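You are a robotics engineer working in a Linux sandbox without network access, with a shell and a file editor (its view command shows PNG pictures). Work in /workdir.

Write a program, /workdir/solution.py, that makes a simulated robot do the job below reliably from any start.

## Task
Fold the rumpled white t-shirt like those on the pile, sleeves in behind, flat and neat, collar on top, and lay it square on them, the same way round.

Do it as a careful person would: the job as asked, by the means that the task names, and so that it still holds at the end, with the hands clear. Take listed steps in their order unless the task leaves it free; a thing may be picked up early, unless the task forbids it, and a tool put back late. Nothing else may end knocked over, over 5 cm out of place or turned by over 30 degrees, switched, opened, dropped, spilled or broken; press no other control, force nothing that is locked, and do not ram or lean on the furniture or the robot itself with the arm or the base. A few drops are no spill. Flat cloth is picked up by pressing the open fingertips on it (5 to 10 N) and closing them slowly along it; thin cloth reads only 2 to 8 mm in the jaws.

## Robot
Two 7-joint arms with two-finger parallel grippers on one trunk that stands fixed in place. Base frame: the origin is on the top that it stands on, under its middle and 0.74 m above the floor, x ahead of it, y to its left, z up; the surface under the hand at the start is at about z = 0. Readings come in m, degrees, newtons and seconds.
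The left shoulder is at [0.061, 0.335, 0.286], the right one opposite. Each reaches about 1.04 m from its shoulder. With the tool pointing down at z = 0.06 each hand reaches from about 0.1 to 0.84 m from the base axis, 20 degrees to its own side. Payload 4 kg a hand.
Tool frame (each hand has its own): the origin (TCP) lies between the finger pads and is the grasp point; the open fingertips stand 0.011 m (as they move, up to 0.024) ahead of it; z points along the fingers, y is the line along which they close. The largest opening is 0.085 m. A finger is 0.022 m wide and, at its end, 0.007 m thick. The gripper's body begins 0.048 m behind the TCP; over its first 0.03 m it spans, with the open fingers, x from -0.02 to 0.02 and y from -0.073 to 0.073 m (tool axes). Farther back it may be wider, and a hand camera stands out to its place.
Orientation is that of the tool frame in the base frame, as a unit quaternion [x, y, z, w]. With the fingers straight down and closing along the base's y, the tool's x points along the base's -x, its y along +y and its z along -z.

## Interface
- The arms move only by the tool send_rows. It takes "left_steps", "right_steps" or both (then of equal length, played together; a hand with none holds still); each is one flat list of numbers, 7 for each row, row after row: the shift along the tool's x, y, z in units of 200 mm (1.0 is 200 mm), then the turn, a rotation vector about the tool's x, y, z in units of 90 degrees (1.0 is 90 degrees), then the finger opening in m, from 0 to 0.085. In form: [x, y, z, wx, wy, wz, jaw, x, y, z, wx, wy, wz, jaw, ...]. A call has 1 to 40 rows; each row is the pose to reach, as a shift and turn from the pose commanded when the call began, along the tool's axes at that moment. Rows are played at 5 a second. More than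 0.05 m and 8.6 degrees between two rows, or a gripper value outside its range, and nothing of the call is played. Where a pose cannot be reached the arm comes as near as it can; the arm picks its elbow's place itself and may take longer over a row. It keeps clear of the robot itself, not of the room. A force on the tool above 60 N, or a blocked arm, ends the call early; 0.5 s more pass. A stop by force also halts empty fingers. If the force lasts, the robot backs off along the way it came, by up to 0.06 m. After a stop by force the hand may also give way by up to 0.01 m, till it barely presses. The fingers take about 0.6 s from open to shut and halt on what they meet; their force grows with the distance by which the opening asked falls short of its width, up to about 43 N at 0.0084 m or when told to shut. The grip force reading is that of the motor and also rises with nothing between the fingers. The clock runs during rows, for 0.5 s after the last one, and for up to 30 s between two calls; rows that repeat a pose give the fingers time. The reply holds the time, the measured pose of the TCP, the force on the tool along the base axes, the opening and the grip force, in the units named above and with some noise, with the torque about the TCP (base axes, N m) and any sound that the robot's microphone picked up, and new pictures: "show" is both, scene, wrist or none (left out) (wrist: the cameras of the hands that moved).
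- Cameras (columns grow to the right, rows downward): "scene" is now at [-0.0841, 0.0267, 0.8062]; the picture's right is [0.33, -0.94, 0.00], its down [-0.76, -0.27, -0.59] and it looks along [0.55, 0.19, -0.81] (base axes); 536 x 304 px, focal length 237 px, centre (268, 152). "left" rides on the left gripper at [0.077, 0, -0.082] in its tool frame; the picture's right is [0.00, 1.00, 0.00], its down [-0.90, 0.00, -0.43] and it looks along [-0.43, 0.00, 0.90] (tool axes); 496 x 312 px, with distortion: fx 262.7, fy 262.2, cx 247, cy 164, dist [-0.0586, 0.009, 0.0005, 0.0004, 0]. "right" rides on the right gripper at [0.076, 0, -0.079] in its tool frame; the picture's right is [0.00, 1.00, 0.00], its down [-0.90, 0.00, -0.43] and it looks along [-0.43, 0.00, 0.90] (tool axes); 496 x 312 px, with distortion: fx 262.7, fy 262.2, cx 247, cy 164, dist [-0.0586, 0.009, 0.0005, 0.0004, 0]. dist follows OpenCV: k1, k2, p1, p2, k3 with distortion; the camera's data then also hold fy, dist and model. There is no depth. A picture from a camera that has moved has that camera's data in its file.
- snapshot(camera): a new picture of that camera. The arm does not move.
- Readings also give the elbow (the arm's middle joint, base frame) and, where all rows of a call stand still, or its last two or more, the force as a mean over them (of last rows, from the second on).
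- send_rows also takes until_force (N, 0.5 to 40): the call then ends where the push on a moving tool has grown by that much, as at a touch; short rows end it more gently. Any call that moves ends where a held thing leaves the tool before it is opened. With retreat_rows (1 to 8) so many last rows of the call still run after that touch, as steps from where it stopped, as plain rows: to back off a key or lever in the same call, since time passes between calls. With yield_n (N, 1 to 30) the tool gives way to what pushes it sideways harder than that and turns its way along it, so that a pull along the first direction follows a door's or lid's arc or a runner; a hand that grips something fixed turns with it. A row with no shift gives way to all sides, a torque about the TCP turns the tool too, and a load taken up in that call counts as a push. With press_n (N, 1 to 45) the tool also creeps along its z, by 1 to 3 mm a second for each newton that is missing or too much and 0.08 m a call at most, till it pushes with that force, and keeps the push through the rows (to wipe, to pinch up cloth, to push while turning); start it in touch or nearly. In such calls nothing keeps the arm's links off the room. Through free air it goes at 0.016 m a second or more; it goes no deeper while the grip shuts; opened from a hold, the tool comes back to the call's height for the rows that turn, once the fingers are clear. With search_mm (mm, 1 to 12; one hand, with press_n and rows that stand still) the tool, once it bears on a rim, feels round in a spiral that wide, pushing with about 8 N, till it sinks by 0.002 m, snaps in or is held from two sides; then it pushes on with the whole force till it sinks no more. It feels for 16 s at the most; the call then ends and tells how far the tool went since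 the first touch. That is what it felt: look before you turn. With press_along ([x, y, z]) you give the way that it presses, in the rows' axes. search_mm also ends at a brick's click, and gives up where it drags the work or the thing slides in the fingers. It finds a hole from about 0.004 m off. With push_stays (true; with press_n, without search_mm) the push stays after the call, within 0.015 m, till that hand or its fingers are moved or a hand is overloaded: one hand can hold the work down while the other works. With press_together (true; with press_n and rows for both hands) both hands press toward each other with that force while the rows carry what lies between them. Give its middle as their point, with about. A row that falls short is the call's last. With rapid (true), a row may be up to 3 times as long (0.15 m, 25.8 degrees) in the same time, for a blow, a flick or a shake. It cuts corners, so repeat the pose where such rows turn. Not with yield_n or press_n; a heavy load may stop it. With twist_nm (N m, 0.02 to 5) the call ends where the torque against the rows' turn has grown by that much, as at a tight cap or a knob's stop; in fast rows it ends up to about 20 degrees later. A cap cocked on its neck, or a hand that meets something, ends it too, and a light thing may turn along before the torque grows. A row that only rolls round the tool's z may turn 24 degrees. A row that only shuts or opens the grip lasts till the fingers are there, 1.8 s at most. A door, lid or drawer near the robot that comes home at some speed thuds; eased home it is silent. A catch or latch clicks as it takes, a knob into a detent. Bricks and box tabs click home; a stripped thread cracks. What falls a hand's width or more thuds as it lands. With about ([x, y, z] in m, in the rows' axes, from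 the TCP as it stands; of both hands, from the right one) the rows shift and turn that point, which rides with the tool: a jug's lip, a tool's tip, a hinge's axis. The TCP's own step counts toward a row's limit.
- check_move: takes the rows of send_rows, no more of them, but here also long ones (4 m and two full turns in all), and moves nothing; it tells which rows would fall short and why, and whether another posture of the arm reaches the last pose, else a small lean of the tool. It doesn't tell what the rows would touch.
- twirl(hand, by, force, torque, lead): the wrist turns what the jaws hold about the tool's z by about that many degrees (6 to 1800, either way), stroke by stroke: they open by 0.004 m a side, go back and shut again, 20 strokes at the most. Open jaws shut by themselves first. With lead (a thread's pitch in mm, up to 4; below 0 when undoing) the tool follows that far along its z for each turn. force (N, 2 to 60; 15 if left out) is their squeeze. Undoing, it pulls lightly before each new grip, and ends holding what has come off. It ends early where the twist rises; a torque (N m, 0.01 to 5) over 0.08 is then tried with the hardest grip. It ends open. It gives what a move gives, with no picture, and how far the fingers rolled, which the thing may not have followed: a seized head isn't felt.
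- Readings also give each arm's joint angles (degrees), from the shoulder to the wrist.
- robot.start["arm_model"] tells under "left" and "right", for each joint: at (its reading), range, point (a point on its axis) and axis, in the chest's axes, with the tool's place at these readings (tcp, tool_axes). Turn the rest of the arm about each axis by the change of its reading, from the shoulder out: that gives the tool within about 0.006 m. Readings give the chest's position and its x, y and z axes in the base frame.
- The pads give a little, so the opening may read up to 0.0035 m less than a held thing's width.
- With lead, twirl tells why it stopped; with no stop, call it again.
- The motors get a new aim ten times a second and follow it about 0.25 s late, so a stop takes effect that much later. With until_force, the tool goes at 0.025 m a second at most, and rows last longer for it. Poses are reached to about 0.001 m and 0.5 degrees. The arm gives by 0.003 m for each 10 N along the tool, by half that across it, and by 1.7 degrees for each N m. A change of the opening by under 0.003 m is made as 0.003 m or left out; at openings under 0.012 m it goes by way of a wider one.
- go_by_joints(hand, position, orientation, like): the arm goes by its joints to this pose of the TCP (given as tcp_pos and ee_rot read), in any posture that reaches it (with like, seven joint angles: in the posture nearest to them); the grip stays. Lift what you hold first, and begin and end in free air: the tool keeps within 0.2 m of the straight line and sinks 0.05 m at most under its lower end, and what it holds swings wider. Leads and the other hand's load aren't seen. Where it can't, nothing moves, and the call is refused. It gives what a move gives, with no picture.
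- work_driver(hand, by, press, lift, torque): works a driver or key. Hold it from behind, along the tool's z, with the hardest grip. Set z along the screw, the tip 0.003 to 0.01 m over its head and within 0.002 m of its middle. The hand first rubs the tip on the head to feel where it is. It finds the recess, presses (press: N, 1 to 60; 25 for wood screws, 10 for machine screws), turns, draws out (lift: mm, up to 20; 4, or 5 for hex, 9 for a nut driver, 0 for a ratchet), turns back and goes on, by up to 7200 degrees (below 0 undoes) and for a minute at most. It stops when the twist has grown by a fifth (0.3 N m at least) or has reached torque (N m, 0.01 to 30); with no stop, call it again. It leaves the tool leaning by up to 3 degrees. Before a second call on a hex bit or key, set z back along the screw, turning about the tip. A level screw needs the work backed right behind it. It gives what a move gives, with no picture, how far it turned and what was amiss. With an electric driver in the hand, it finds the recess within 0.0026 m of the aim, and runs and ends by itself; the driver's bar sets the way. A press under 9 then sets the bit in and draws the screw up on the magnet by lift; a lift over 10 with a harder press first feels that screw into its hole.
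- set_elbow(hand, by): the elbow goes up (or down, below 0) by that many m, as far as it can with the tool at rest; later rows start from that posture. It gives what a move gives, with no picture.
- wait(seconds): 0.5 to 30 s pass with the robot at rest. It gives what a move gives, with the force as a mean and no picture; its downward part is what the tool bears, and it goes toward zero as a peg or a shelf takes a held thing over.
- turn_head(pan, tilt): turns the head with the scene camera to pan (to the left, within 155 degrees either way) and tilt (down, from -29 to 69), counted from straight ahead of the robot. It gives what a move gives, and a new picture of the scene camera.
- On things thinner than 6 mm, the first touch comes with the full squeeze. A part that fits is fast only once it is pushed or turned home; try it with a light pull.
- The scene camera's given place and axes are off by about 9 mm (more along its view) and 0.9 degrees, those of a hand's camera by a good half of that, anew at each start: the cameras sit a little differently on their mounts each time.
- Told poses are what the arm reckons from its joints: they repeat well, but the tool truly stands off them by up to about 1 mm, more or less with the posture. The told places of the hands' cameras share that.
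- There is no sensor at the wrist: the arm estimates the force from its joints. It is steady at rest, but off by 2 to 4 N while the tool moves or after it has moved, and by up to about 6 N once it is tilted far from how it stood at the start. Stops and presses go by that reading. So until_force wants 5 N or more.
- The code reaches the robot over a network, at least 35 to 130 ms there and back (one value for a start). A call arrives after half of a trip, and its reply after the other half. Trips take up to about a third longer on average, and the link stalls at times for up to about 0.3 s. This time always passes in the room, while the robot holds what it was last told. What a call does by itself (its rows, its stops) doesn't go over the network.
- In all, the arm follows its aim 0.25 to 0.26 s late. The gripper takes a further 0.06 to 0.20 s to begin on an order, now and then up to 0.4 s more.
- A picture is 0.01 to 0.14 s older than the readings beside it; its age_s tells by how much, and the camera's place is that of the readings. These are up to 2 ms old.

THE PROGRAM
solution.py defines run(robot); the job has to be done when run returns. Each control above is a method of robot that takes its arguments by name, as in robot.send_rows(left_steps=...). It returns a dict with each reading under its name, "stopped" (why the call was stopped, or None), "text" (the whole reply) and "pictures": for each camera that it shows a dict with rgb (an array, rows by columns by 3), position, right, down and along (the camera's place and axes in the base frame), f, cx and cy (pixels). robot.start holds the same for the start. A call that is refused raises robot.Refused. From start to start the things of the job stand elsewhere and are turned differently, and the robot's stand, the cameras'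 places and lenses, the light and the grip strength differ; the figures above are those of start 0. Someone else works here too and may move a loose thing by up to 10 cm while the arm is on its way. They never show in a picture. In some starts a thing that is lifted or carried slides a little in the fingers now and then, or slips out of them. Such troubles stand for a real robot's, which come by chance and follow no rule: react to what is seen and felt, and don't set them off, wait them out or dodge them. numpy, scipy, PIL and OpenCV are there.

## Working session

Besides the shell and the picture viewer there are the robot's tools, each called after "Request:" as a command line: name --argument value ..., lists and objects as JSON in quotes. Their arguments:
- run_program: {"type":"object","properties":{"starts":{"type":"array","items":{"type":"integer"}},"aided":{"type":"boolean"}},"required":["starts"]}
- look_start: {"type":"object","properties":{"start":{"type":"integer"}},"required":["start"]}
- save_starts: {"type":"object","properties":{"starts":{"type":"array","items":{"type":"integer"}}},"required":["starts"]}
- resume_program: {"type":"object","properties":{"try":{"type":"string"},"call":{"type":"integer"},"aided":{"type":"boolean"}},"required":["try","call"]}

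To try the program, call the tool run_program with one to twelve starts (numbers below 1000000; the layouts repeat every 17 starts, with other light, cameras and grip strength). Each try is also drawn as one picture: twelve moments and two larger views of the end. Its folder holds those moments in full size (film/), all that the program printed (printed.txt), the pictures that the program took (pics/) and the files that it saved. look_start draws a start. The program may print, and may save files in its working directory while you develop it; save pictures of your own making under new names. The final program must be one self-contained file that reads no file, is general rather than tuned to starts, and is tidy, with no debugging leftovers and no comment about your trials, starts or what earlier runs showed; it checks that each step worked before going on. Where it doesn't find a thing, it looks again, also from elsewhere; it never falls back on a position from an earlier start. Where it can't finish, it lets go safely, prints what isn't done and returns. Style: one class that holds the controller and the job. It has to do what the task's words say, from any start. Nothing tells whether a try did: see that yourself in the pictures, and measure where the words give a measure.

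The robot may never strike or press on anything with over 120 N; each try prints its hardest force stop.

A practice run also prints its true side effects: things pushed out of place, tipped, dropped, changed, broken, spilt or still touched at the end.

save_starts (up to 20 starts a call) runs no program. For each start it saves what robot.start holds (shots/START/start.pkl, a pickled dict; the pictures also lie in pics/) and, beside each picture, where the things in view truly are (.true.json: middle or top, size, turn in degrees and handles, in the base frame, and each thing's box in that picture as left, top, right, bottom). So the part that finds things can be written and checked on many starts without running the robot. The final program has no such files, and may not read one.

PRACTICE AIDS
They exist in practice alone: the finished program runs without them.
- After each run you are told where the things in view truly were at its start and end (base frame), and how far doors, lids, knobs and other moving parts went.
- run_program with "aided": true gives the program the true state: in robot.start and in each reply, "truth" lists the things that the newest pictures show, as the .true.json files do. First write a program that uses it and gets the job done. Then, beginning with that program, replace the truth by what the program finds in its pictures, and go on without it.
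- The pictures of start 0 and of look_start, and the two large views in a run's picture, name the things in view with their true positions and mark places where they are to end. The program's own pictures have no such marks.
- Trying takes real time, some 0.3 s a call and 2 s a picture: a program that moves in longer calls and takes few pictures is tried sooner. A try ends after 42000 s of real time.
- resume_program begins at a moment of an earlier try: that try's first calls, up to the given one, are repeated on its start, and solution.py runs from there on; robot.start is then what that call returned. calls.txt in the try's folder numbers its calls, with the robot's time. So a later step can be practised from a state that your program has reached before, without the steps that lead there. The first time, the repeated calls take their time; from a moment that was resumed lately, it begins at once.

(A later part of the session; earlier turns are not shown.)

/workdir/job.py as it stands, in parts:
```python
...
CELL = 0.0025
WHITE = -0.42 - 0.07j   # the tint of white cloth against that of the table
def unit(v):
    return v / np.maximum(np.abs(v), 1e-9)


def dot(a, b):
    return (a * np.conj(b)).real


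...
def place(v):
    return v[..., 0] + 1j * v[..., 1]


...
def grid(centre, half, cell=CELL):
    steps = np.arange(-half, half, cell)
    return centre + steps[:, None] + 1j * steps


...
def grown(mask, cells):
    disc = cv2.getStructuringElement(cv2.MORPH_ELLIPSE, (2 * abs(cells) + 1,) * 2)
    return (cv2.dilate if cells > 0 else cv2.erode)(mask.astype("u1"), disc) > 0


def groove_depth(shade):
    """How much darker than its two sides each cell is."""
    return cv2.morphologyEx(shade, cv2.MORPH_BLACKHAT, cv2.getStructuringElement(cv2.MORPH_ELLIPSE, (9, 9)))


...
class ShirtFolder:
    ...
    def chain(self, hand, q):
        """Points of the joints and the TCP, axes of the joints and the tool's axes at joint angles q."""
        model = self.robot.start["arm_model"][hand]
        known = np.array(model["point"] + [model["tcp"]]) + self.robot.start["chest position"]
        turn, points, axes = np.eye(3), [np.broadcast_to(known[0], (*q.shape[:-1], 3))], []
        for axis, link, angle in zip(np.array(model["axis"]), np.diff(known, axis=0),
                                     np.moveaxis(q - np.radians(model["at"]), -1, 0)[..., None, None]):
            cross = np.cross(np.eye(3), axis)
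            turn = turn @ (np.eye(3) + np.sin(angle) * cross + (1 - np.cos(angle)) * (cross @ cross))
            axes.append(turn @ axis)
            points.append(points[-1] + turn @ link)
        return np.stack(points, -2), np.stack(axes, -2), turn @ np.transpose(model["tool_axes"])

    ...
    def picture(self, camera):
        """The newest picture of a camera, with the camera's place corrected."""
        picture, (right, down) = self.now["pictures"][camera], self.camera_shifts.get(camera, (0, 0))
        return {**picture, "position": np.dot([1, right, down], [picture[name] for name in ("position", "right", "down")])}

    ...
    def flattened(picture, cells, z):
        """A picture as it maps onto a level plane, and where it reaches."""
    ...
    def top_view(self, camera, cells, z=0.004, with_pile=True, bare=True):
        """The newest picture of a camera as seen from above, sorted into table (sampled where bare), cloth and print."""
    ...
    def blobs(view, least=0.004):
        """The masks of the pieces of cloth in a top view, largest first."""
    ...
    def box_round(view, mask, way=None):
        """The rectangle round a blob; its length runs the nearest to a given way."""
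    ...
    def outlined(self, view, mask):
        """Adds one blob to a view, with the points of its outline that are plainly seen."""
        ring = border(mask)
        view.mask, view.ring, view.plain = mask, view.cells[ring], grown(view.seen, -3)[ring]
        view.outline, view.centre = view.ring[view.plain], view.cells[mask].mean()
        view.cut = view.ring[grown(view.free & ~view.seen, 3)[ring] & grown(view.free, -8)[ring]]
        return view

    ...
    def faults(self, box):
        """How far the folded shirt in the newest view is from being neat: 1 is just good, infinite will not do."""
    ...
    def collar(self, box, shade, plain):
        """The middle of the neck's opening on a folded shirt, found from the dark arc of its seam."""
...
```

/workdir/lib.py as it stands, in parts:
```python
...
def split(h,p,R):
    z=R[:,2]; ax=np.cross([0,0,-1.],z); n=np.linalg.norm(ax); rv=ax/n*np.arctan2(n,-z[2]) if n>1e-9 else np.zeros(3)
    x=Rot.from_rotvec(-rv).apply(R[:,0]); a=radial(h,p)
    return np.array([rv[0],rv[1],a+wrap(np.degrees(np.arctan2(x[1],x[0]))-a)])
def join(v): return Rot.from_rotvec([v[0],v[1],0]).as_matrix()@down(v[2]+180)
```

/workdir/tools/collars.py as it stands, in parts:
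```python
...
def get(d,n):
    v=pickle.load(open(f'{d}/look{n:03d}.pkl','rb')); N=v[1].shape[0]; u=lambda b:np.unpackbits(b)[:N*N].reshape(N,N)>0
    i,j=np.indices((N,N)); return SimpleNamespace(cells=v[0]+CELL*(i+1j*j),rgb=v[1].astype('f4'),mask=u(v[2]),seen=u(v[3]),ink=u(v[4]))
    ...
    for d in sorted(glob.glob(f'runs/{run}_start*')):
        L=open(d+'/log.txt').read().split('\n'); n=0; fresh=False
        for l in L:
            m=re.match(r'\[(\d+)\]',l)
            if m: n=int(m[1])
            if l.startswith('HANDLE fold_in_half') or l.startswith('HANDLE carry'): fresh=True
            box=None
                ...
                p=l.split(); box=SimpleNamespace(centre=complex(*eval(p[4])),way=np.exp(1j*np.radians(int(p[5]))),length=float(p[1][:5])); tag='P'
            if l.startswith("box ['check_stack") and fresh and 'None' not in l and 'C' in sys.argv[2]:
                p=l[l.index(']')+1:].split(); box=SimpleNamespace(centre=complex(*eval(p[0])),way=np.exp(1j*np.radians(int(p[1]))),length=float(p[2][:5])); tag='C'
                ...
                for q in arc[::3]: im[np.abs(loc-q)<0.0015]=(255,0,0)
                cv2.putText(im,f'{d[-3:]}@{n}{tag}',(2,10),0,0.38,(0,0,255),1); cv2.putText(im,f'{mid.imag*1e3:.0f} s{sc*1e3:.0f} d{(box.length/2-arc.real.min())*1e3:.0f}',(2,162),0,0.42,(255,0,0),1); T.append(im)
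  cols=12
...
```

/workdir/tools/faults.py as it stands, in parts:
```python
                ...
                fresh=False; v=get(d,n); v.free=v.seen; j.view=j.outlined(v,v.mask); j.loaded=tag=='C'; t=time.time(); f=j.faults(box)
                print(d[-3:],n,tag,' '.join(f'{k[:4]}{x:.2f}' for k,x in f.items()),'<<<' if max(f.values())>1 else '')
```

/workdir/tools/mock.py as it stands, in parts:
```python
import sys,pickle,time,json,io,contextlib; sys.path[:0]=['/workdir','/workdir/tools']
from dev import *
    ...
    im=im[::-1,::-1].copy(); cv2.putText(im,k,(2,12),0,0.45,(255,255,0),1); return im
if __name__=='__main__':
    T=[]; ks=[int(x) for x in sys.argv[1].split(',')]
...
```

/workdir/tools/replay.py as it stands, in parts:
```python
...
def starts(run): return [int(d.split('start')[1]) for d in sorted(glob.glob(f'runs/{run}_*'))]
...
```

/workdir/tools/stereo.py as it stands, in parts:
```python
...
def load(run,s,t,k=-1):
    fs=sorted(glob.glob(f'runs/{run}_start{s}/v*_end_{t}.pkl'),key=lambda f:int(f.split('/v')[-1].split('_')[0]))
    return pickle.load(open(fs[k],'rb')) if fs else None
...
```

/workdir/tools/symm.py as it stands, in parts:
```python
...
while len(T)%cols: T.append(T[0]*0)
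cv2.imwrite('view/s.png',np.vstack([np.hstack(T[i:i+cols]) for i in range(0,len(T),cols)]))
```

```bash
cd /workdir && mkdir -p truth && cat > truth/035.txt <<'EOF'
544 0.504 0.668 -133 0.495 0.663 -128 0.487 0.676 0.555 0.617 0.043
545 0.323 0.424 -129 0.321 0.427 -131 0.315 0.437 0.397 0.382 0.049
547 0.247 0.230 -89 0.246 0.227 -88 0.231 0.239 0.334 0.245 0.043
548 0.466 -0.284 139 0.466 -0.284 139 0.472 -0.274 0.407 -0.342 0.043
549 0.649 -0.372 128 0.649 -0.372 128 0.660 -0.369 0.571 -0.414 0.056
550 0.456 0.645 -135 0.443 0.641 -130 0.439 0.648 0.510 0.577 0.043
551 0.466 0.739 -134 0.456 0.736 -128 0.446 0.742 0.524 0.677 0.043
552 0.579 -0.279 131 0.579 -0.279 131 0.589 -0.270 0.507 -0.325 0.043
554 0.482 -0.257 132 0.482 -0.257 132 0.489 -0.251 0.412 -0.319 0.043
556 0.647 -0.345 144 0.651 -0.342 146 0.660 -0.336 0.609 -0.422 0.059
557 0.493 0.684 -134 0.484 0.683 -131 0.477 0.688 0.559 0.624 0.062
560 0.523 -0.250 144 0.523 -0.250 144 0.530 -0.239 0.471 -0.327 0.043
EOF
cat > tools/final.py <<'EOF'
# final.py RUN [starts] : last hand-camera picture of each try, from above, in the true pile's frame (collar up)
import sys,glob,json,cv2,numpy as np
from PIL import Image
sys.path.insert(0,'/workdir')
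from job import *
def load(f):
    p=json.load(open(f[:-4]+'.json')); p={k:(np.array(v) if isinstance(v,list) else v) for k,v in p.items()}; p['rgb']=np.asarray(Image.open(f).convert('RGB')); return p
def pics(d): return sorted((f for f in glob.glob(d+'/pics/*.png') if 'scene' not in f),key=lambda f:int(f.split('/')[-1].split('_')[0]))
def mask_of(p,cells,z):
    rgb,seen=ShirtFolder.flattened(p,cells,z); lg=np.log(cv2.GaussianBlur(rgb,(0,0),0.7)+4)
    t=lg[...,0]-lg[...,2]+1.5j*(lg[...,1]-(lg[...,0]+lg[...,2])/2); tb=seen&(np.abs(t.real-np.percentile(t.real[seen],80))<0.1)
    t=t-np.median(t.real[tb])-1j*np.median(t.imag[tb]); t[rgb.min(-1)>245]=WHITE
    m=ndimage.binary_fill_holes(grown(grown(grown((np.abs(t)>0.21)&seen,-1),3),-2)); m=grown(grown(m,-6),6)&m
    lab,_=ndimage.label(m); return lab==lab[m.shape[0]//2,m.shape[1]//2]
if __name__=='__main__':
  run=sys.argv[1]; T=[]; only=sys.argv[2:]
  for l in open(f'truth/{run}.txt'):
    s,*v=l.split(); v=[float(x) for x in v]; d=f'runs/{run}_start{s}'
    if only and s not in only: continue
    c0,c=complex(*v[:2]),complex(*v[3:5]); w0,w=(np.exp(1j*np.radians(a+90)) for a in (v[2],v[5])); mid,neck=((complex(*x)-c)/w for x in (v[6:8],v[8:10]))
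    F=pics(d); last=load(F[-1]); hand=F[-1].split('_')[-1][:-4]; offs=[]
    loc=grid(0,0.16)
    for f in F[:22]:
        if hand not in f.split('/')[-1]: continue
        p=load(f)
        if abs(p['position'][2]-0.42)<0.02 and abs(place(p['position'])-place(last['position'])-c0+c)<0.05:
            cells=c0+w0*loc; m=mask_of(p,cells,0.035)&(np.abs(loc.real)<0.14)&(np.abs(loc.imag)<0.12)
            e=[np.percentile(x[m],[1,99]).mean() for x in (loc.real,loc.imag)]; o=w0*complex(*e)
            offs.append([dot(o,unit(place(p[a]))) for a in ('right','down')])
    o=np.median(offs,0) if offs else np.zeros(2); last['position']=last['position']-np.r_[(o[0]*last['right']+o[1]*last['down'])[:2],0]
    m=mask_of(last,c+w*loc,0.058)&(np.abs(loc.real)<0.15)&(np.abs(loc.imag)<0.13)
    (a0,a1),(b0,b1)=(np.percentile(x[m],[0.2,99.8])+[-CELL/2,CELL/2] for x in (loc.real,loc.imag))
    print(s,hand,f'cal {np.round(o*1e3)} n{len(offs)} outline {a1-a0:.3f}x{b1-b0:.3f} beyond collar {a1-0.1145:+.3f} fold {-a0-0.1145:+.3f} sides {b1-0.0945:+.3f} {-b0-0.0945:+.3f} | true middle {mid.real:+.3f} {mid.imag:+.3f} neck {neck.real:.3f} {neck.imag:+.3f} z {v[10]} pile moved {abs(c-c0):.3f} {v[5]-v[2]:+.0f}')
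    step=0.0008 if not only else 0.0005; A=np.arange(-0.145,0.145,step); B=np.arange(-0.13,0.13,step)
    im=ShirtFolder.flattened(last,c+w*(-A[:,None]-1j*B[None,:]),0.058)[0][...,::-1]; h,W=im.shape[:2]
    im=np.clip((im/np.median(im[h//3:h//2,W//3:2*W//3])-1)*260+200,0,255).astype('u1').copy()
    px=lambda z:(int((-z.imag+0.13)/step),int((-z.real+0.145)/step))
    for a in (0.1145,-0.1145):
        for b in (0.0945,-0.0945):
            q=complex(a,b); cv2.line(im,px(q),px(q-np.sign(a)*0.03),(0,0,255),1); cv2.line(im,px(q),px(q-1j*np.sign(b)*0.03),(0,0,255),1)
    cv2.circle(im,px(neck),2,(255,0,0),-1); cv2.putText(im,s,(3,14),0,0.5,(0,0,0),2); T.append(im)
  cols=4 if not only else 3
  while len(T)%cols: T.append(T[0]*0)
  cv2.imwrite('view/s.png',np.vstack([np.hstack(T[i:i+cols]) for i in range(0,len(T),cols)]))
EOF
python3 tools/final.py 035
```

```text
544 left cal [3. 4.] n4 outline 0.213x0.198 beyond collar -0.013 fold -0.003 sides +0.007 +0.002 | true middle -0.014 +0.005 neck 0.076 +0.001 z 0.043 pile moved 0.010 +5
545 left cal [-4. -4.] n4 outline 0.218x0.205 beyond collar -0.008 fold -0.003 sides +0.009 +0.007 | true middle -0.011 +0.004 neck 0.087 +0.016 z 0.049 pile moved 0.004 -2
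547 left cal [-2. -3.] n2 outline 0.258x0.213 beyond collar -0.006 fold +0.034 sides +0.029 -0.006 | true middle -0.015 +0.013 neck 0.089 +0.015 z 0.043 pile moved 0.003 +1
548 left cal [-6. -2.] n1 outline 0.218x0.208 beyond collar -0.011 fold -0.001 sides +0.007 +0.012 | true middle -0.011 -0.002 neck 0.082 -0.006 z 0.043 pile moved 0.000 +0
549 right cal [ 4. -1.] n4 outline 0.210x0.178 beyond collar -0.008 fold -0.011 sides -0.003 -0.008 | true middle -0.011 +0.004 neck 0.087 -0.015 z 0.056 pile moved 0.000 +0
550 left cal [-5.  4.] n2 outline 0.205x0.193 beyond collar -0.011 fold -0.013 sides +0.002 +0.002 | true middle -0.008 +0.003 neck 0.092 -0.006 z 0.043 pile moved 0.014 +5
551 left cal [-4. -1.] n4 outline 0.220x0.180 beyond collar -0.008 fold -0.001 sides -0.008 -0.001 | true middle -0.012 -0.001 neck 0.090 -0.005 z 0.043 pile moved 0.010 +6
552 right cal [ -1. -12.] n4 outline 0.212x0.183 beyond collar -0.011 fold -0.006 sides -0.006 -0.001 | true middle -0.013 -0.000 neck 0.085 -0.013 z 0.043 pile moved 0.000 +0
554 right cal [-9. -2.] n4 outline 0.218x0.193 beyond collar -0.003 fold -0.008 sides +0.004 -0.001 | true middle -0.009 +0.000 neck 0.094 -0.001 z 0.043 pile moved 0.000 +0
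556 right cal [-4. -3.] n4 outline 0.210x0.183 beyond collar -0.011 fold -0.008 sides -0.001 -0.006 | true middle -0.010 +0.004 neck 0.090 +0.010 z 0.059 pile moved 0.005 +2
557 left cal [-8. -0.] n4 outline 0.210x0.175 beyond collar -0.006 fold -0.013 sides -0.006 -0.008 | true middle -0.009 -0.001 neck 0.095 +0.005 z 0.062 pile moved 0.009 +3
560 right cal [ -2. -12.] n4 outline 0.218x0.185 beyond collar -0.008 fold -0.003 sides -0.001 -0.003 | true middle -0.013 -0.001 neck 0.093 +0.003 z 0.043 pile moved 0.000 +0
```

View /workdir/view/s.png

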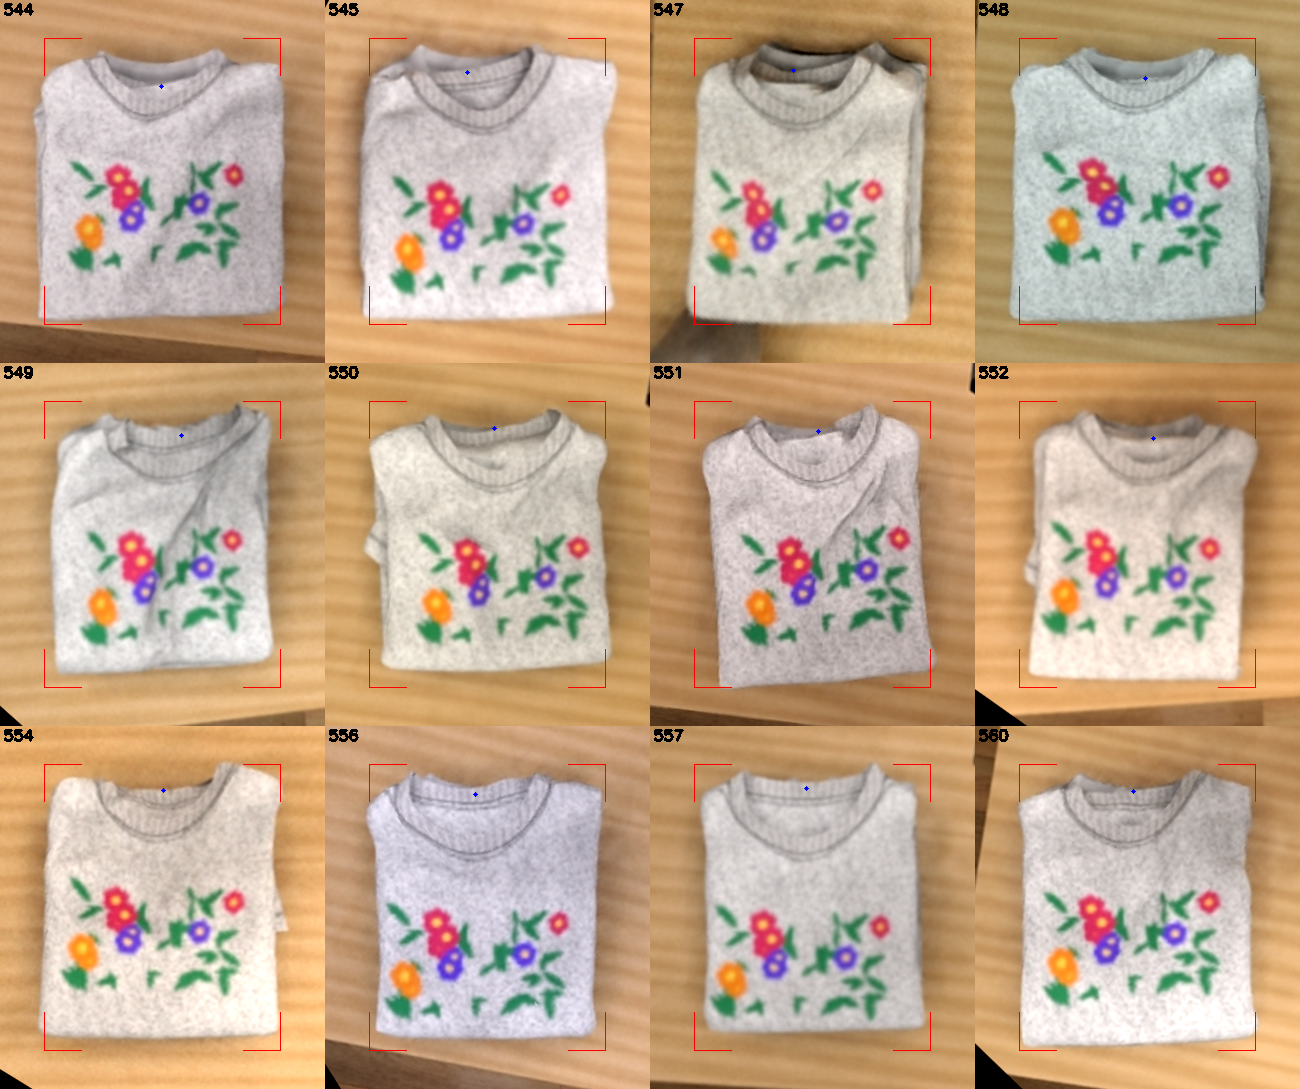

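```bash
cd /workdir && python3 tools/final.py 035 544 547 549 550 551 554 >/dev/null
```

```text
(no output)
```

View /workdir/view/s.png

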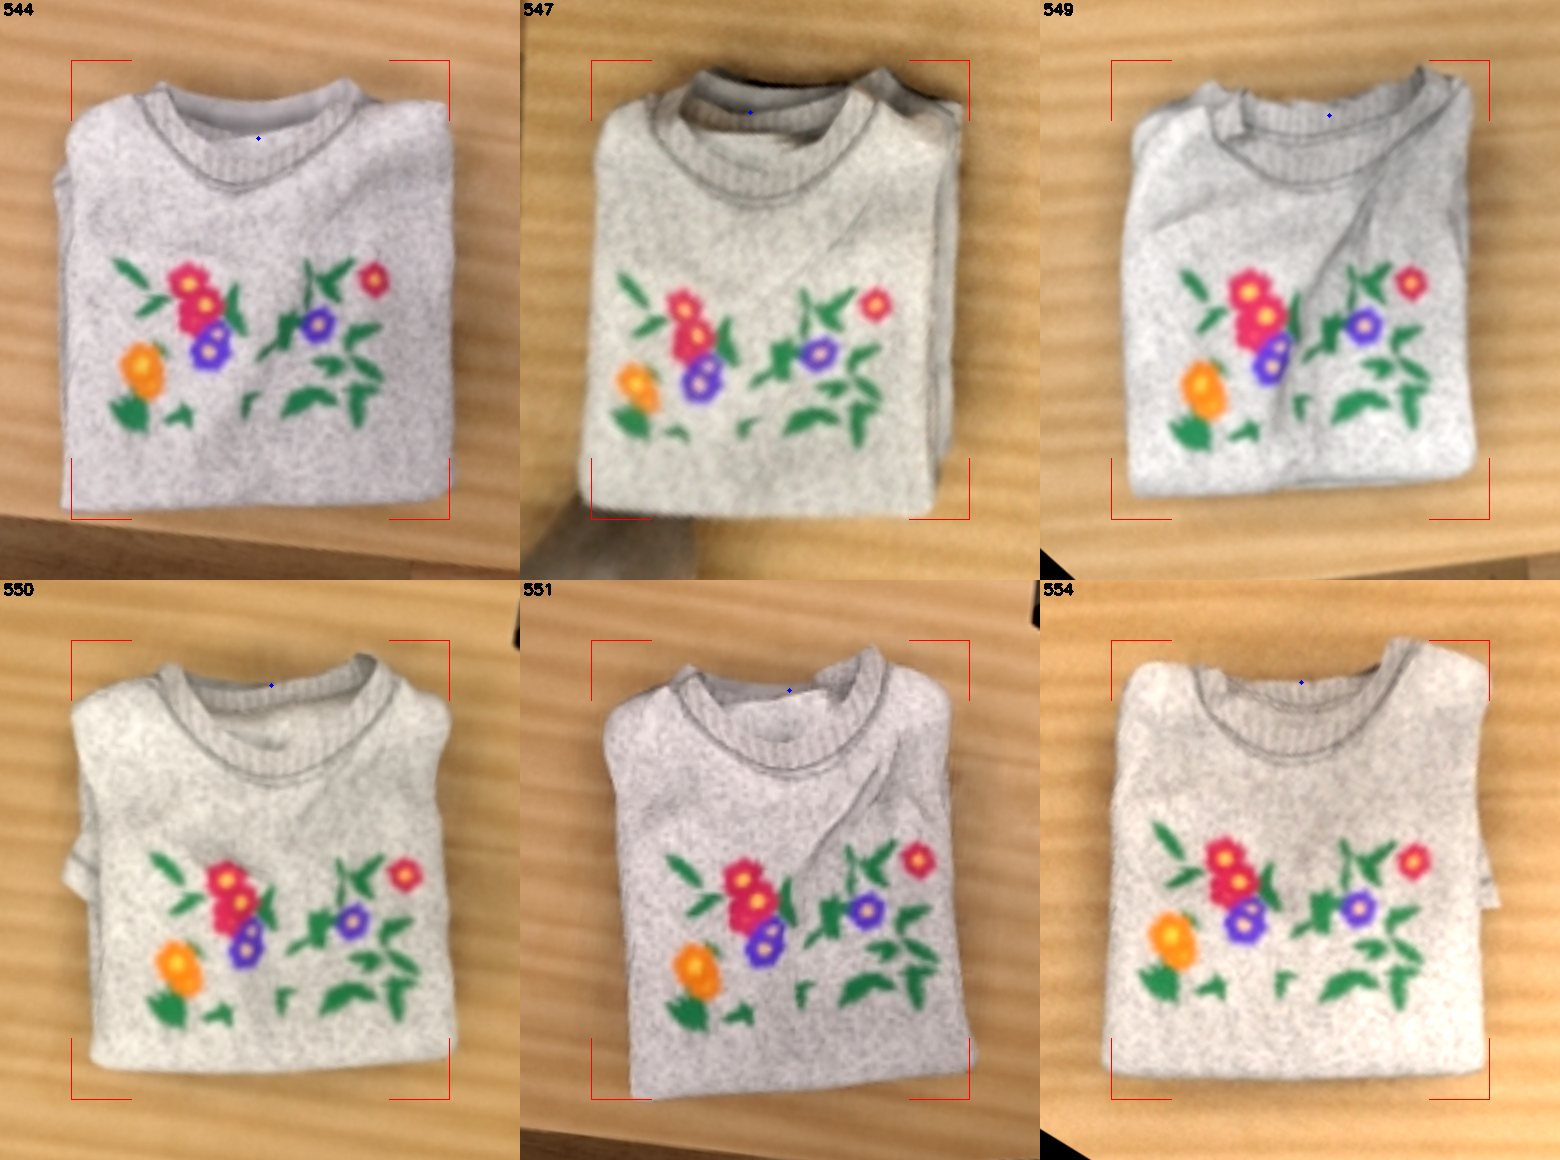

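```bash
cd /workdir && cat > tools/loads.py <<'EOF'
# loads.py : all accepted-looking loads of 033-035 as (name, view, box); cached
import sys,glob,re,cv2,numpy as np,pickle,os
sys.path.insert(0,'/workdir'); sys.path.insert(0,'/workdir/tools')
from job import *
from collars import get
from final import load,pics
def folder():
    j=ShirtFolder.__new__(ShirtFolder); j.pile=SimpleNamespace(length=0.219,width=0.185); j.loaded=True; return j
def view_of(p,c,z):
    j=folder(); j.now={'pictures':{'left':p}}; j.camera_shifts={}; j.hiders=lambda cam:np.array([[0,0,5,0.01]]); j.refine_edges=lambda *a:None
    j.edges=[1]; j.room=lambda at,w=True:np.where(np.abs(at-c)<0.165,1.,-1.)-2*(np.abs(at-(0.06+0.33j))<0.075)
    v=j.top_view('left',grid(c,0.2),z,with_pile=False); ms=j.blobs(v,0.012)
    return j.outlined(v,min(ms,key=lambda m:abs(v.cells[m].mean()-c))) if ms else None
def all_loads():
    j=folder(); T=[]
    for d in sorted(glob.glob('runs/03[34]_start*')):
        n=0; fresh=False
        for l in open(d+'/log.txt'):
            m=re.match(r'\[(\d+)\]',l)
            if m: n=int(m[1])
            if l.startswith('HANDLE carry'): fresh=True
            if l.startswith("box ['check_stack") and fresh and 'None' not in l:
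                p=l[l.index(']')+1:].split(); box=SimpleNamespace(centre=complex(*eval(p[0])),way=np.exp(1j*np.radians(int(p[1]))),length=float(p[2][:5]),width=float(p[2][6:]),fill=float(p[6])); fresh=False
                try: v=get(d,n)
                except Exception: continue
                v.free=v.seen; T.append((f'{d[-3:]}@{n}',j.outlined(v,v.mask),box))
    for f in sorted(glob.glob('truth/*.txt')):
        for l in open(f):
            s,*v=l.split(); v=[float(x) for x in v]; c=complex(*v[3:5]); w=np.exp(1j*np.radians(v[5]+90))
            vw=view_of(load(pics(f'runs/{f[6:9]}_start{s}')[-1]),c,0.057); T.append((s,vw,j.box_round(vw,vw.mask,w)))
    return T
def thumb(v,box,a,b):
    step=0.0015; A=np.arange(-0.125,0.125,step); B=np.arange(-0.11,0.11,step); at=(box.centre+box.way*(-A[:,None]-1j*B[None,:])-v.cells[0,0])/CELL
    im=cv2.remap(v.rgb,at.imag.astype('f4'),at.real.astype('f4'),cv2.INTER_CUBIC)[...,::-1]; im=np.clip((im/np.median(im[60:100,50:100])-1)*300+175,0,255).astype('u1').copy()
    cv2.putText(im,a,(2,10),0,0.38,(0,0,255),1); cv2.putText(im,b,(2,162),0,0.42,(255,0,0),1); return im
def sheet(T,cols=11):
    T=list(T)
    while len(T)%cols: T.append(T[0]*0)
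    cv2.imwrite('view/s.png',np.vstack([np.hstack(T[i:i+cols]) for i in range(0,len(T),cols)]))
if __name__=='__main__':
    j=folder()
    for name,v,box in all_loads():
        if '@' in name: continue
        j.view=v; print(name,f'{box.length:.3f}x{box.width:.3f}',' '.join(f'{k[:4]}{x:.2f}' for k,x in j.faults(box).items()))
EOF
python3 tools/loads.py; echo; awk '{printf "%s:%d%s ", $1,$2,substr($4,1,1)}' runs/035_start551/calls.txt | cut -c1-3600
```

```text
544 0.212x0.201 plea0.00 shou0.00 bulg0.18 corn0.40 midd0.41 coll-0.66 size0.57
545 0.218x0.204 plea0.08 shou0.00 bulg0.45 corn0.58 midd0.34 coll0.14 size0.71
547 0.230x0.188 plea0.00 shou0.62 bulg1.59 corn0.88 midd0.74 coll0.03 size0.37
548 0.217x0.209 plea0.00 shou0.00 bulg0.25 corn0.46 midd0.29 coll-0.94 size0.91
549 0.207x0.178 plea0.47 shou0.00 bulg0.23 corn0.64 midd0.45 coll-0.56 size0.58
550 0.205x0.189 plea0.00 shou0.00 bulg0.74 corn0.76 midd0.55 coll-0.24 size0.69
551 0.215x0.173 plea0.08 shou0.00 bulg0.26 corn0.57 midd0.52 coll-0.38 size0.56
552 0.213x0.176 plea0.00 shou0.00 bulg0.46 corn0.65 midd0.19 coll-0.42 size0.46
554 0.219x0.193 plea0.00 shou0.00 bulg0.66 corn0.80 midd0.41 coll-0.24 size0.26
556 0.211x0.183 plea0.00 shou0.00 bulg0.58 corn0.61 midd0.34 coll0.03 size0.40
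557 0.209x0.176 plea0.00 shou0.00 bulg0.19 corn0.45 midd0.47 coll0.28 size0.48
560 0.217x0.188 plea0.00 shou0.00 bulg0.27 corn0.47 midd0.52 coll-0.38 size0.19

1:3t 2:5t 3:9t 4:10t 5:12t 6:22g 7:23g 8:24s 9:26t 10:28t 11:30t 12:38g 13:40g 14:41s 15:44g 16:44s 17:47g 18:48s 19:50g 20:51s 21:54g 22:55s 23:57t 24:59t 25:61t 26:64g 27:65s 28:72g 29:73s 30:85g 31:86s 32:92g 33:93s 34:105g 35:106s 36:113g 37:114s 38:117g 39:118s 40:119c 41:120s 42:123s 43:124s 44:128g 45:129s 46:132g 47:133s 48:141g 49:143g 50:147g 51:150g 52:151s 53:151c 54:154s 55:156s 56:158s 57:160s 58:161s 59:163s 60:166g 61:170g 62:172g 63:174s 64:181g 65:183g 66:185g 67:186s 68:186c 69:189s 70:198s 71:204g 72:208g 73:209s 74:213g 75:215g 76:219g 77:220s 78:220c 79:223s 80:232s 81:236g 82:238g 83:241g 84:242s 85:256g 86:264g 87:265s 88:265c 89:268s 90:272s 91:276s 92:284g 93:289g 94:292g 95:294s 96:326g 97:328g 98:334g 99:336s 100:336c 101:339s 102:348s 103:353g 104:355g 105:357g 106:358s 107:367g 108:370g 109:372s 110:372c 111:375s 112:384s 113:385s 114:390g 115:392s 116:402g 117:403s 118:403c 119:406s 120:415s 121:419g 122:421s 123:428g 124:432g 125:435g 126:436s 127:436c 128:439s 129:443s 130:448s 131:451g 132:456g 133:457s 134:461s 135:462s 136:463s 137:467s 138:468s 139:469s 140:472s 141:473s 142:475g 143:478g 144:478s 145:481g 146:485g 147:486s 148:494g 149:496g 150:500g 151:505g 152:507s 153:507c 154:510s 155:519s 156:523g 157:526g 158:529g 159:531g 160:536g 161:537s 162:545g 163:546g 164:554g 165:555s 166:556c 167:559s 168:563s 169:567s 170:576g 171:580g 172:583g 173:585s 174:593g 175:601g 176:602s 177:602c 178:605s 179:607s 180:609s 181:617s 182:618s 183:625g 184:627g 185:628s 186:632s 187:633s 188:634g 189:635s 190:638s 191:640s 192:641g 193:642s 194:645s 195:646s 196:647s 197:651s 198:652s 199:653s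 200:656s 201:657s 202:660g 203:662g 204:668g 205:670g 206:672g 207:677g 208:678s 209:680g 210:681s 211:686g 212:692g 213:693s 214:693c 215:696s 216:705s 217:707s 218:710g 219:712g 220:715g 221:716s 222:719g 223:722g 224:725g 225:728g 226:728s 227:729c 228:731s 229:740s 230:746g 231:748g 232:751g 233:753g 234:756g 235:759g 236:761s 237:768g 238:770g 239:778g 240:779s 241:779c 242:783s 243:787s 244:791s 245:800g 246:804g 247:807g 248:808s 249:815g 250:817g 251:820g 252:823g 253:827g 254:828s 255:828c 256:831s 257:841s 258:846g 259:848g 260:852g 261:854g 262:856g 263:860g 264:861s 265:873g 266:875g 267:879g 268:880s 269:880c 270:883s 271:886s 272:892s 273:900g 274:906g 275:908g 276:910s 277:912g 278:914g 279:915s 280:917g 281:918g 282:919s 283:924g 284:926g 285:932g 286:935g 287:936s 288:937c 289:939s 290:943s 291:951s 292:954g 293:956s 294:960g 295:967g 296:969g 297:971s 298:979g 299:983g 300:990g 301:992s 302:992c 303:995s 304:997s 305:999s 306:1008s 307:1010s 308:1013g 309:1015g 310:1022g 311:1025g 312:1026s 313:1031g 314:1033g 315:1039g 316:1040s 317:1040c 318:1043s 319:1047s 320:1050g 321:1057g 322:1058s 323:1063g 324:1067g 325:1068s 326:1069c 327:1072s 328:1075s 329:1079g 330:1083g 331:1084s 332:1092g 333:1097g 334:1098s 335:1099c 336:1102s 337:1108s 338:1113g 339:1123g 340:1125g 341:1126s 342:1129g 343:1131s 344:1132s 345:1135g 346:1136s 347:1136c 348:1138s 349:1142s 350:1144s 351:1147g 352:1148s 353:1155g 354:1155s 355:1156c 356:1157s 357:1161s 358:1162s 359:1168g 360:1168s 361:1170g 362:1171s 363:1174g 364:1177g 365:1181g 366:1182s 367:1183c 368:1187s 369:1196s 370:1204g 371:1207g 372:1208s 373:1209g 374:1210s 375:1216g 376:1217s 377:1217c 378:1218s 379:1221s 380:1223s 381:1228g 382:1229s 383:1233g 384:1234s 385:1234c 386:1235s 387:1238s 388:1240s 389:1244g 390:1245s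 391:1247g 392:1247s 
```

```bash
cd /workdir && python3 - <<'EOF'
import sys; sys.path.insert(0,'tools')
from final import *
F=pics('runs/035_start551')
import os
for f in F:
    n=int(f.split('/')[-1].split('_')[0])
    if 200<n<260: p=load(f); print(f.split('/')[-1],p['position'].round(2),p['along'].round(2))
EOF
cat tools/sheet.py | head -12 | cut -c1-200
```

```text
208_left.png [0.42 0.06 0.56] [-0.21  0.15 -0.97]
211_right.png [0.36 0.21 0.22] [-0.27  0.   -0.96]
211_left.png [0.45 0.19 0.17] [ 0.73 -0.02 -0.68]
221_right.png [0.36 0.19 0.56] [-0.11 -0.19 -0.98]
225_right.png [0.36 0.19 0.56] [-0.11 -0.19 -0.98]
229_right.png [0.36 0.19 0.56] [-0.11 -0.19 -0.98]
232_right.png [0.36 0.19 0.56] [-0.11 -0.19 -0.98]
236_right.png [0.36 0.19 0.56] [-0.11 -0.19 -0.98]
245_left.png [0.38 0.11 0.56] [-0.18  0.12 -0.98]
247_left.png [0.42 0.05 0.56] [-0.09  0.07 -0.99]
251_left.png [0.45 0.02 0.19] [ 0.48  0.32 -0.82]
259_right.png [0.33 0.21 0.56] [-0.05 -0.11 -0.99]
import sys,glob,cv2,numpy as np,os
# sheet.py out scale cols files...
out,sc,cols=sys.argv[1],float(sys.argv[2]),int(sys.argv[3]); T=[]
for f in sys.argv[4:]:
    im=cv2.imread(f)
    if im is None: continue
    im=cv2.resize(im,None,fx=sc,fy=sc,interpolation=cv2.INTER_AREA if sc<1 else cv2.INTER_CUBIC)
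    cv2.putText(im,f.replace('runs/','').replace('pics/','').replace('start','').replace('.png',''),(3,12),0,0.42,(0,0,255),1); T.append(im)
H=max(t.shape[0] for t in T); W=max(t.shape[1] for t in T)
T=[cv2.copyMakeBorder(t,0,H-t.shape[0],0,W-t.shape[1],0) for t in T]
while len(T)%cols: T.append(T[0]*0)
cv2.imwrite(out,np.vstack([np.hstack(T[i:i+cols]) for i in range(0,len(T),cols)]))
```

```bash
cd /workdir && d=runs/035_start551/pics; python3 tools/sheet.py view/s.png 0.8 3 $d/208_left.png $d/221_right.png $d/236_right.png $d/245_left.png $d/247_left.png $d/259_right.png
```

```text
(no output)
```

View /workdir/view/s.png

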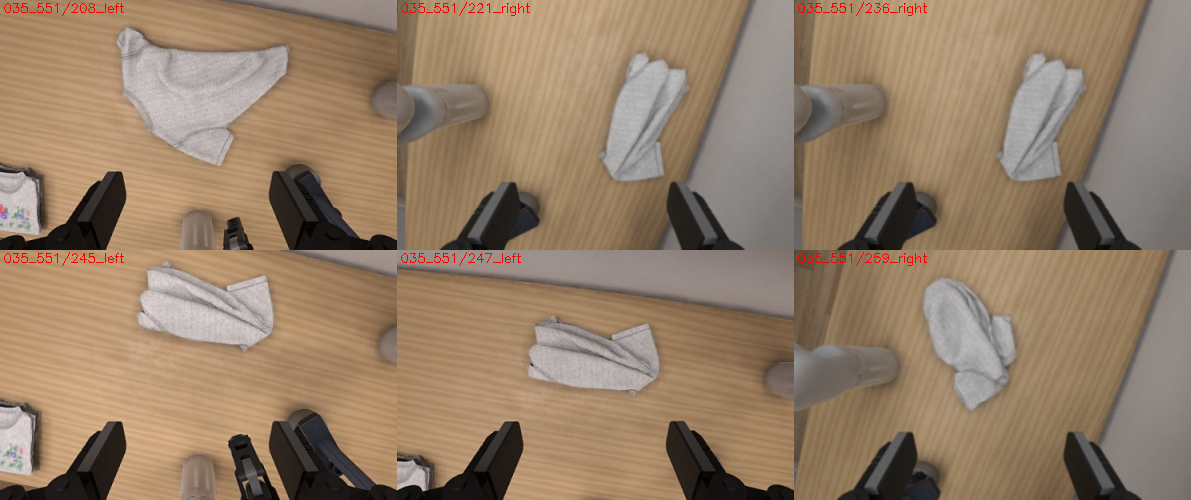

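```bash
cd /workdir && cat > /tmp/wr.py <<'EOF'
import sys; sys.path.insert(0,'/workdir/tools')
from loads import *
j=folder(); T=[]
for name,v,box in all_loads():
    j.view=v; f=j.faults(box)
    if '@' in name and max(f.values())>1.15: continue
    local,ink=(v.cells-box.centre)/box.way,v.ink&grown(v.mask,-2)
    plain,shade=grown(v.mask,-3)&~grown(ink,2),np.log(v.rgb.max(-1)+4)
    fine,coarse=(cv2.GaussianBlur(shade*plain,(0,0),b)/(cv2.GaussianBlur(plain.astype('f4'),(0,0),b)+1e-4) for b in (1.3,4))
    g=groove_depth(np.where(plain,fine,coarse)); ok=plain&grown(v.mask,-5); c=j.collar(box,shade,plain); lc=local-c
    off=np.hypot((local.real-box.length/2)/0.085,local.imag/0.08)>1
    off2=(np.hypot((lc.real-0.02)/0.062,lc.imag/0.075)>1)&(lc.real<0)
    r=[((g>t)&ok&o).sum()*CELL**2*1e4 for o in (off,off2) for t in (0.1,0.07,0.05)]
    T.append((r[int(sys.argv[1])],name,r,thumb(v,box,name,f'{r[0]:.1f} {r[1]:.1f} {r[2]:.1f}')))
T.sort(key=lambda t:t[0]); sheet([t[3] for t in T],10)
for t in T[-12:]: print(t[1],np.round(t[2],1))
print(len(T))
EOF
python3 /tmp/wr.py 1
```

```text
552 [0.  0.8 2.2 0.  0.8 4.9]
541@186 [0.  1.1 3.3 0.  1.2 4.5]
545 [0.1 1.2 2.4 0.1 1.2 2.3]
541@406 [0.4 1.4 2.3 0.4 1.4 2.4]
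514@392 [0.  1.4 5.6 0.  1.5 6. ]
510@174 [0.2 1.6 3.6 0.2 1.8 4.2]
520@176 [0.6 1.7 2.6 0.8 2.4 4.9]
538@199 [0.2 2.  4.1 0.2 1.9 3.6]
551 [0.1 2.1 5.6 0.1 2.1 6.6]
515@118 [0.4 2.6 4.6 0.6 3.9 7.3]
515@235 [0.8 2.9 5.4 1.6 4.5 7.8]
549 [0.4 3.1 5.6 1.4 5.1 9.3]
33
```

View /workdir/view/s.png

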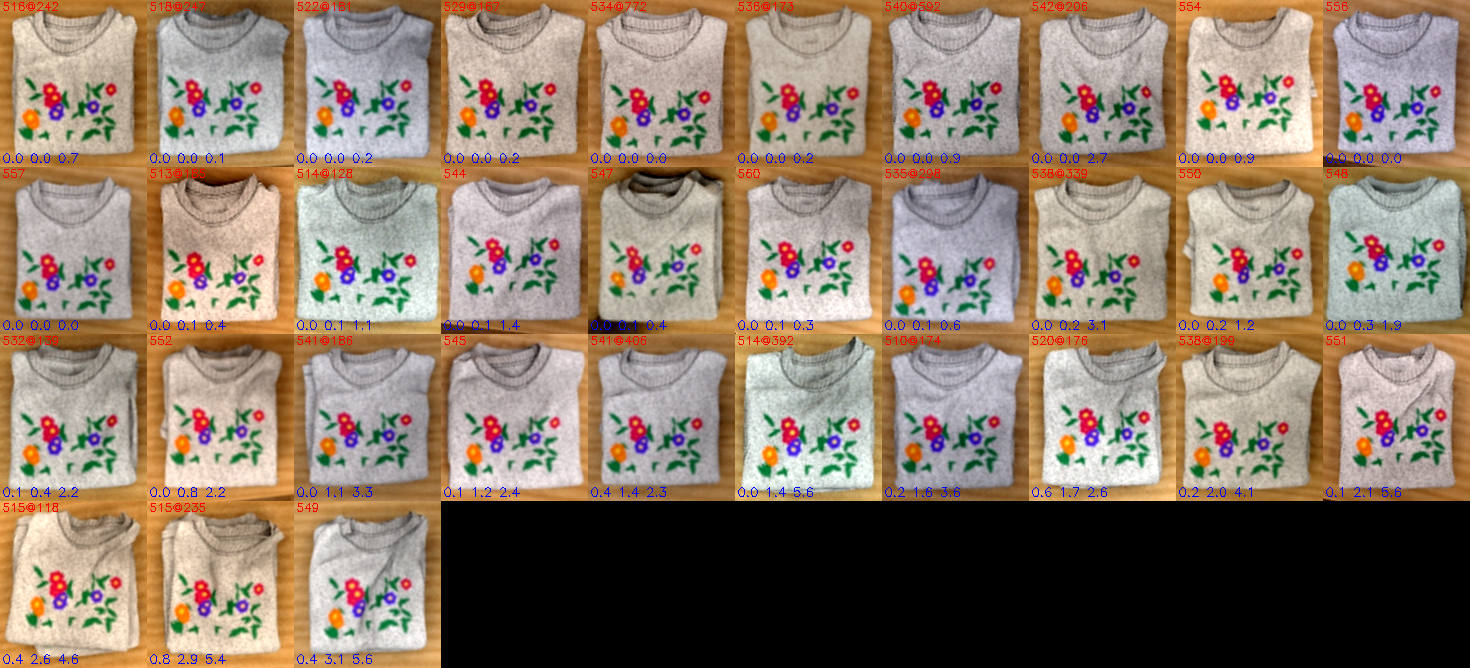

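```bash
cd /workdir && cat > tools/seq.py <<'EOF'
# seq.py RUN starts... : the flat shirt, the strip, the packet and the load of each round, from a tidy run's pictures
import sys; sys.path.insert(0,'/workdir/tools')
from loads import *
def view_at(p,z):
    j=folder(); j.now={'pictures':{'left':p}}; j.camera_shifts={}; j.hiders=lambda cam:np.array([[0,0,5,0.01]]); j.refine_edges=lambda *a:None
    c=place(p['position']); j.edges=[1]; j.room=lambda at,w=True:np.where(np.abs(at-c)<0.42*p['position'][2]+0.03,1.,-1.)
    v=j.top_view('left',grid(c,0.3),z,with_pile=False); ms=j.blobs(v,0.012)
    return j.outlined(v,min(ms,key=lambda m:abs(v.cells[m].mean()-c))) if ms else None
if __name__=='__main__':
  run=sys.argv[1]; T=[]; j=folder(); W={l.split()[0]:np.exp(1j*np.radians(float(l.split()[3])+90)) for l in open(f'truth/{run}.txt')}
  for s in sys.argv[2:]:
    prev=None
    for f in pics(f'runs/{run}_start{s}')[12:]:
        p=load(f)
        if abs(p['position'][2]-0.42)>0.012: continue
        v=view_at(p,0.03)
        if not v or (v.ink&grown(v.mask,-2)).sum()<150: continue
        b=j.box_round(v,v.mask); ink=v.cells[v.ink&grown(v.mask,-4)].mean(); b=j.box_round(v,v.mask,unit(b.centre-ink))
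        t=thumb(v,b,s+'@'+f.split('/')[-1].split('_')[0],f'{b.length*1e3:.0f}x{b.width*1e3:.0f}')
        key=np.array([b.length,b.width,b.fill/4])
        if prev is None or np.abs(key-prev).max()>0.006: T.append(t)
        prev=key
  sheet(T,12); print(len(T))
EOF
python3 tools/seq.py 035 547 548 550 552 554 556
```

```text
68
```

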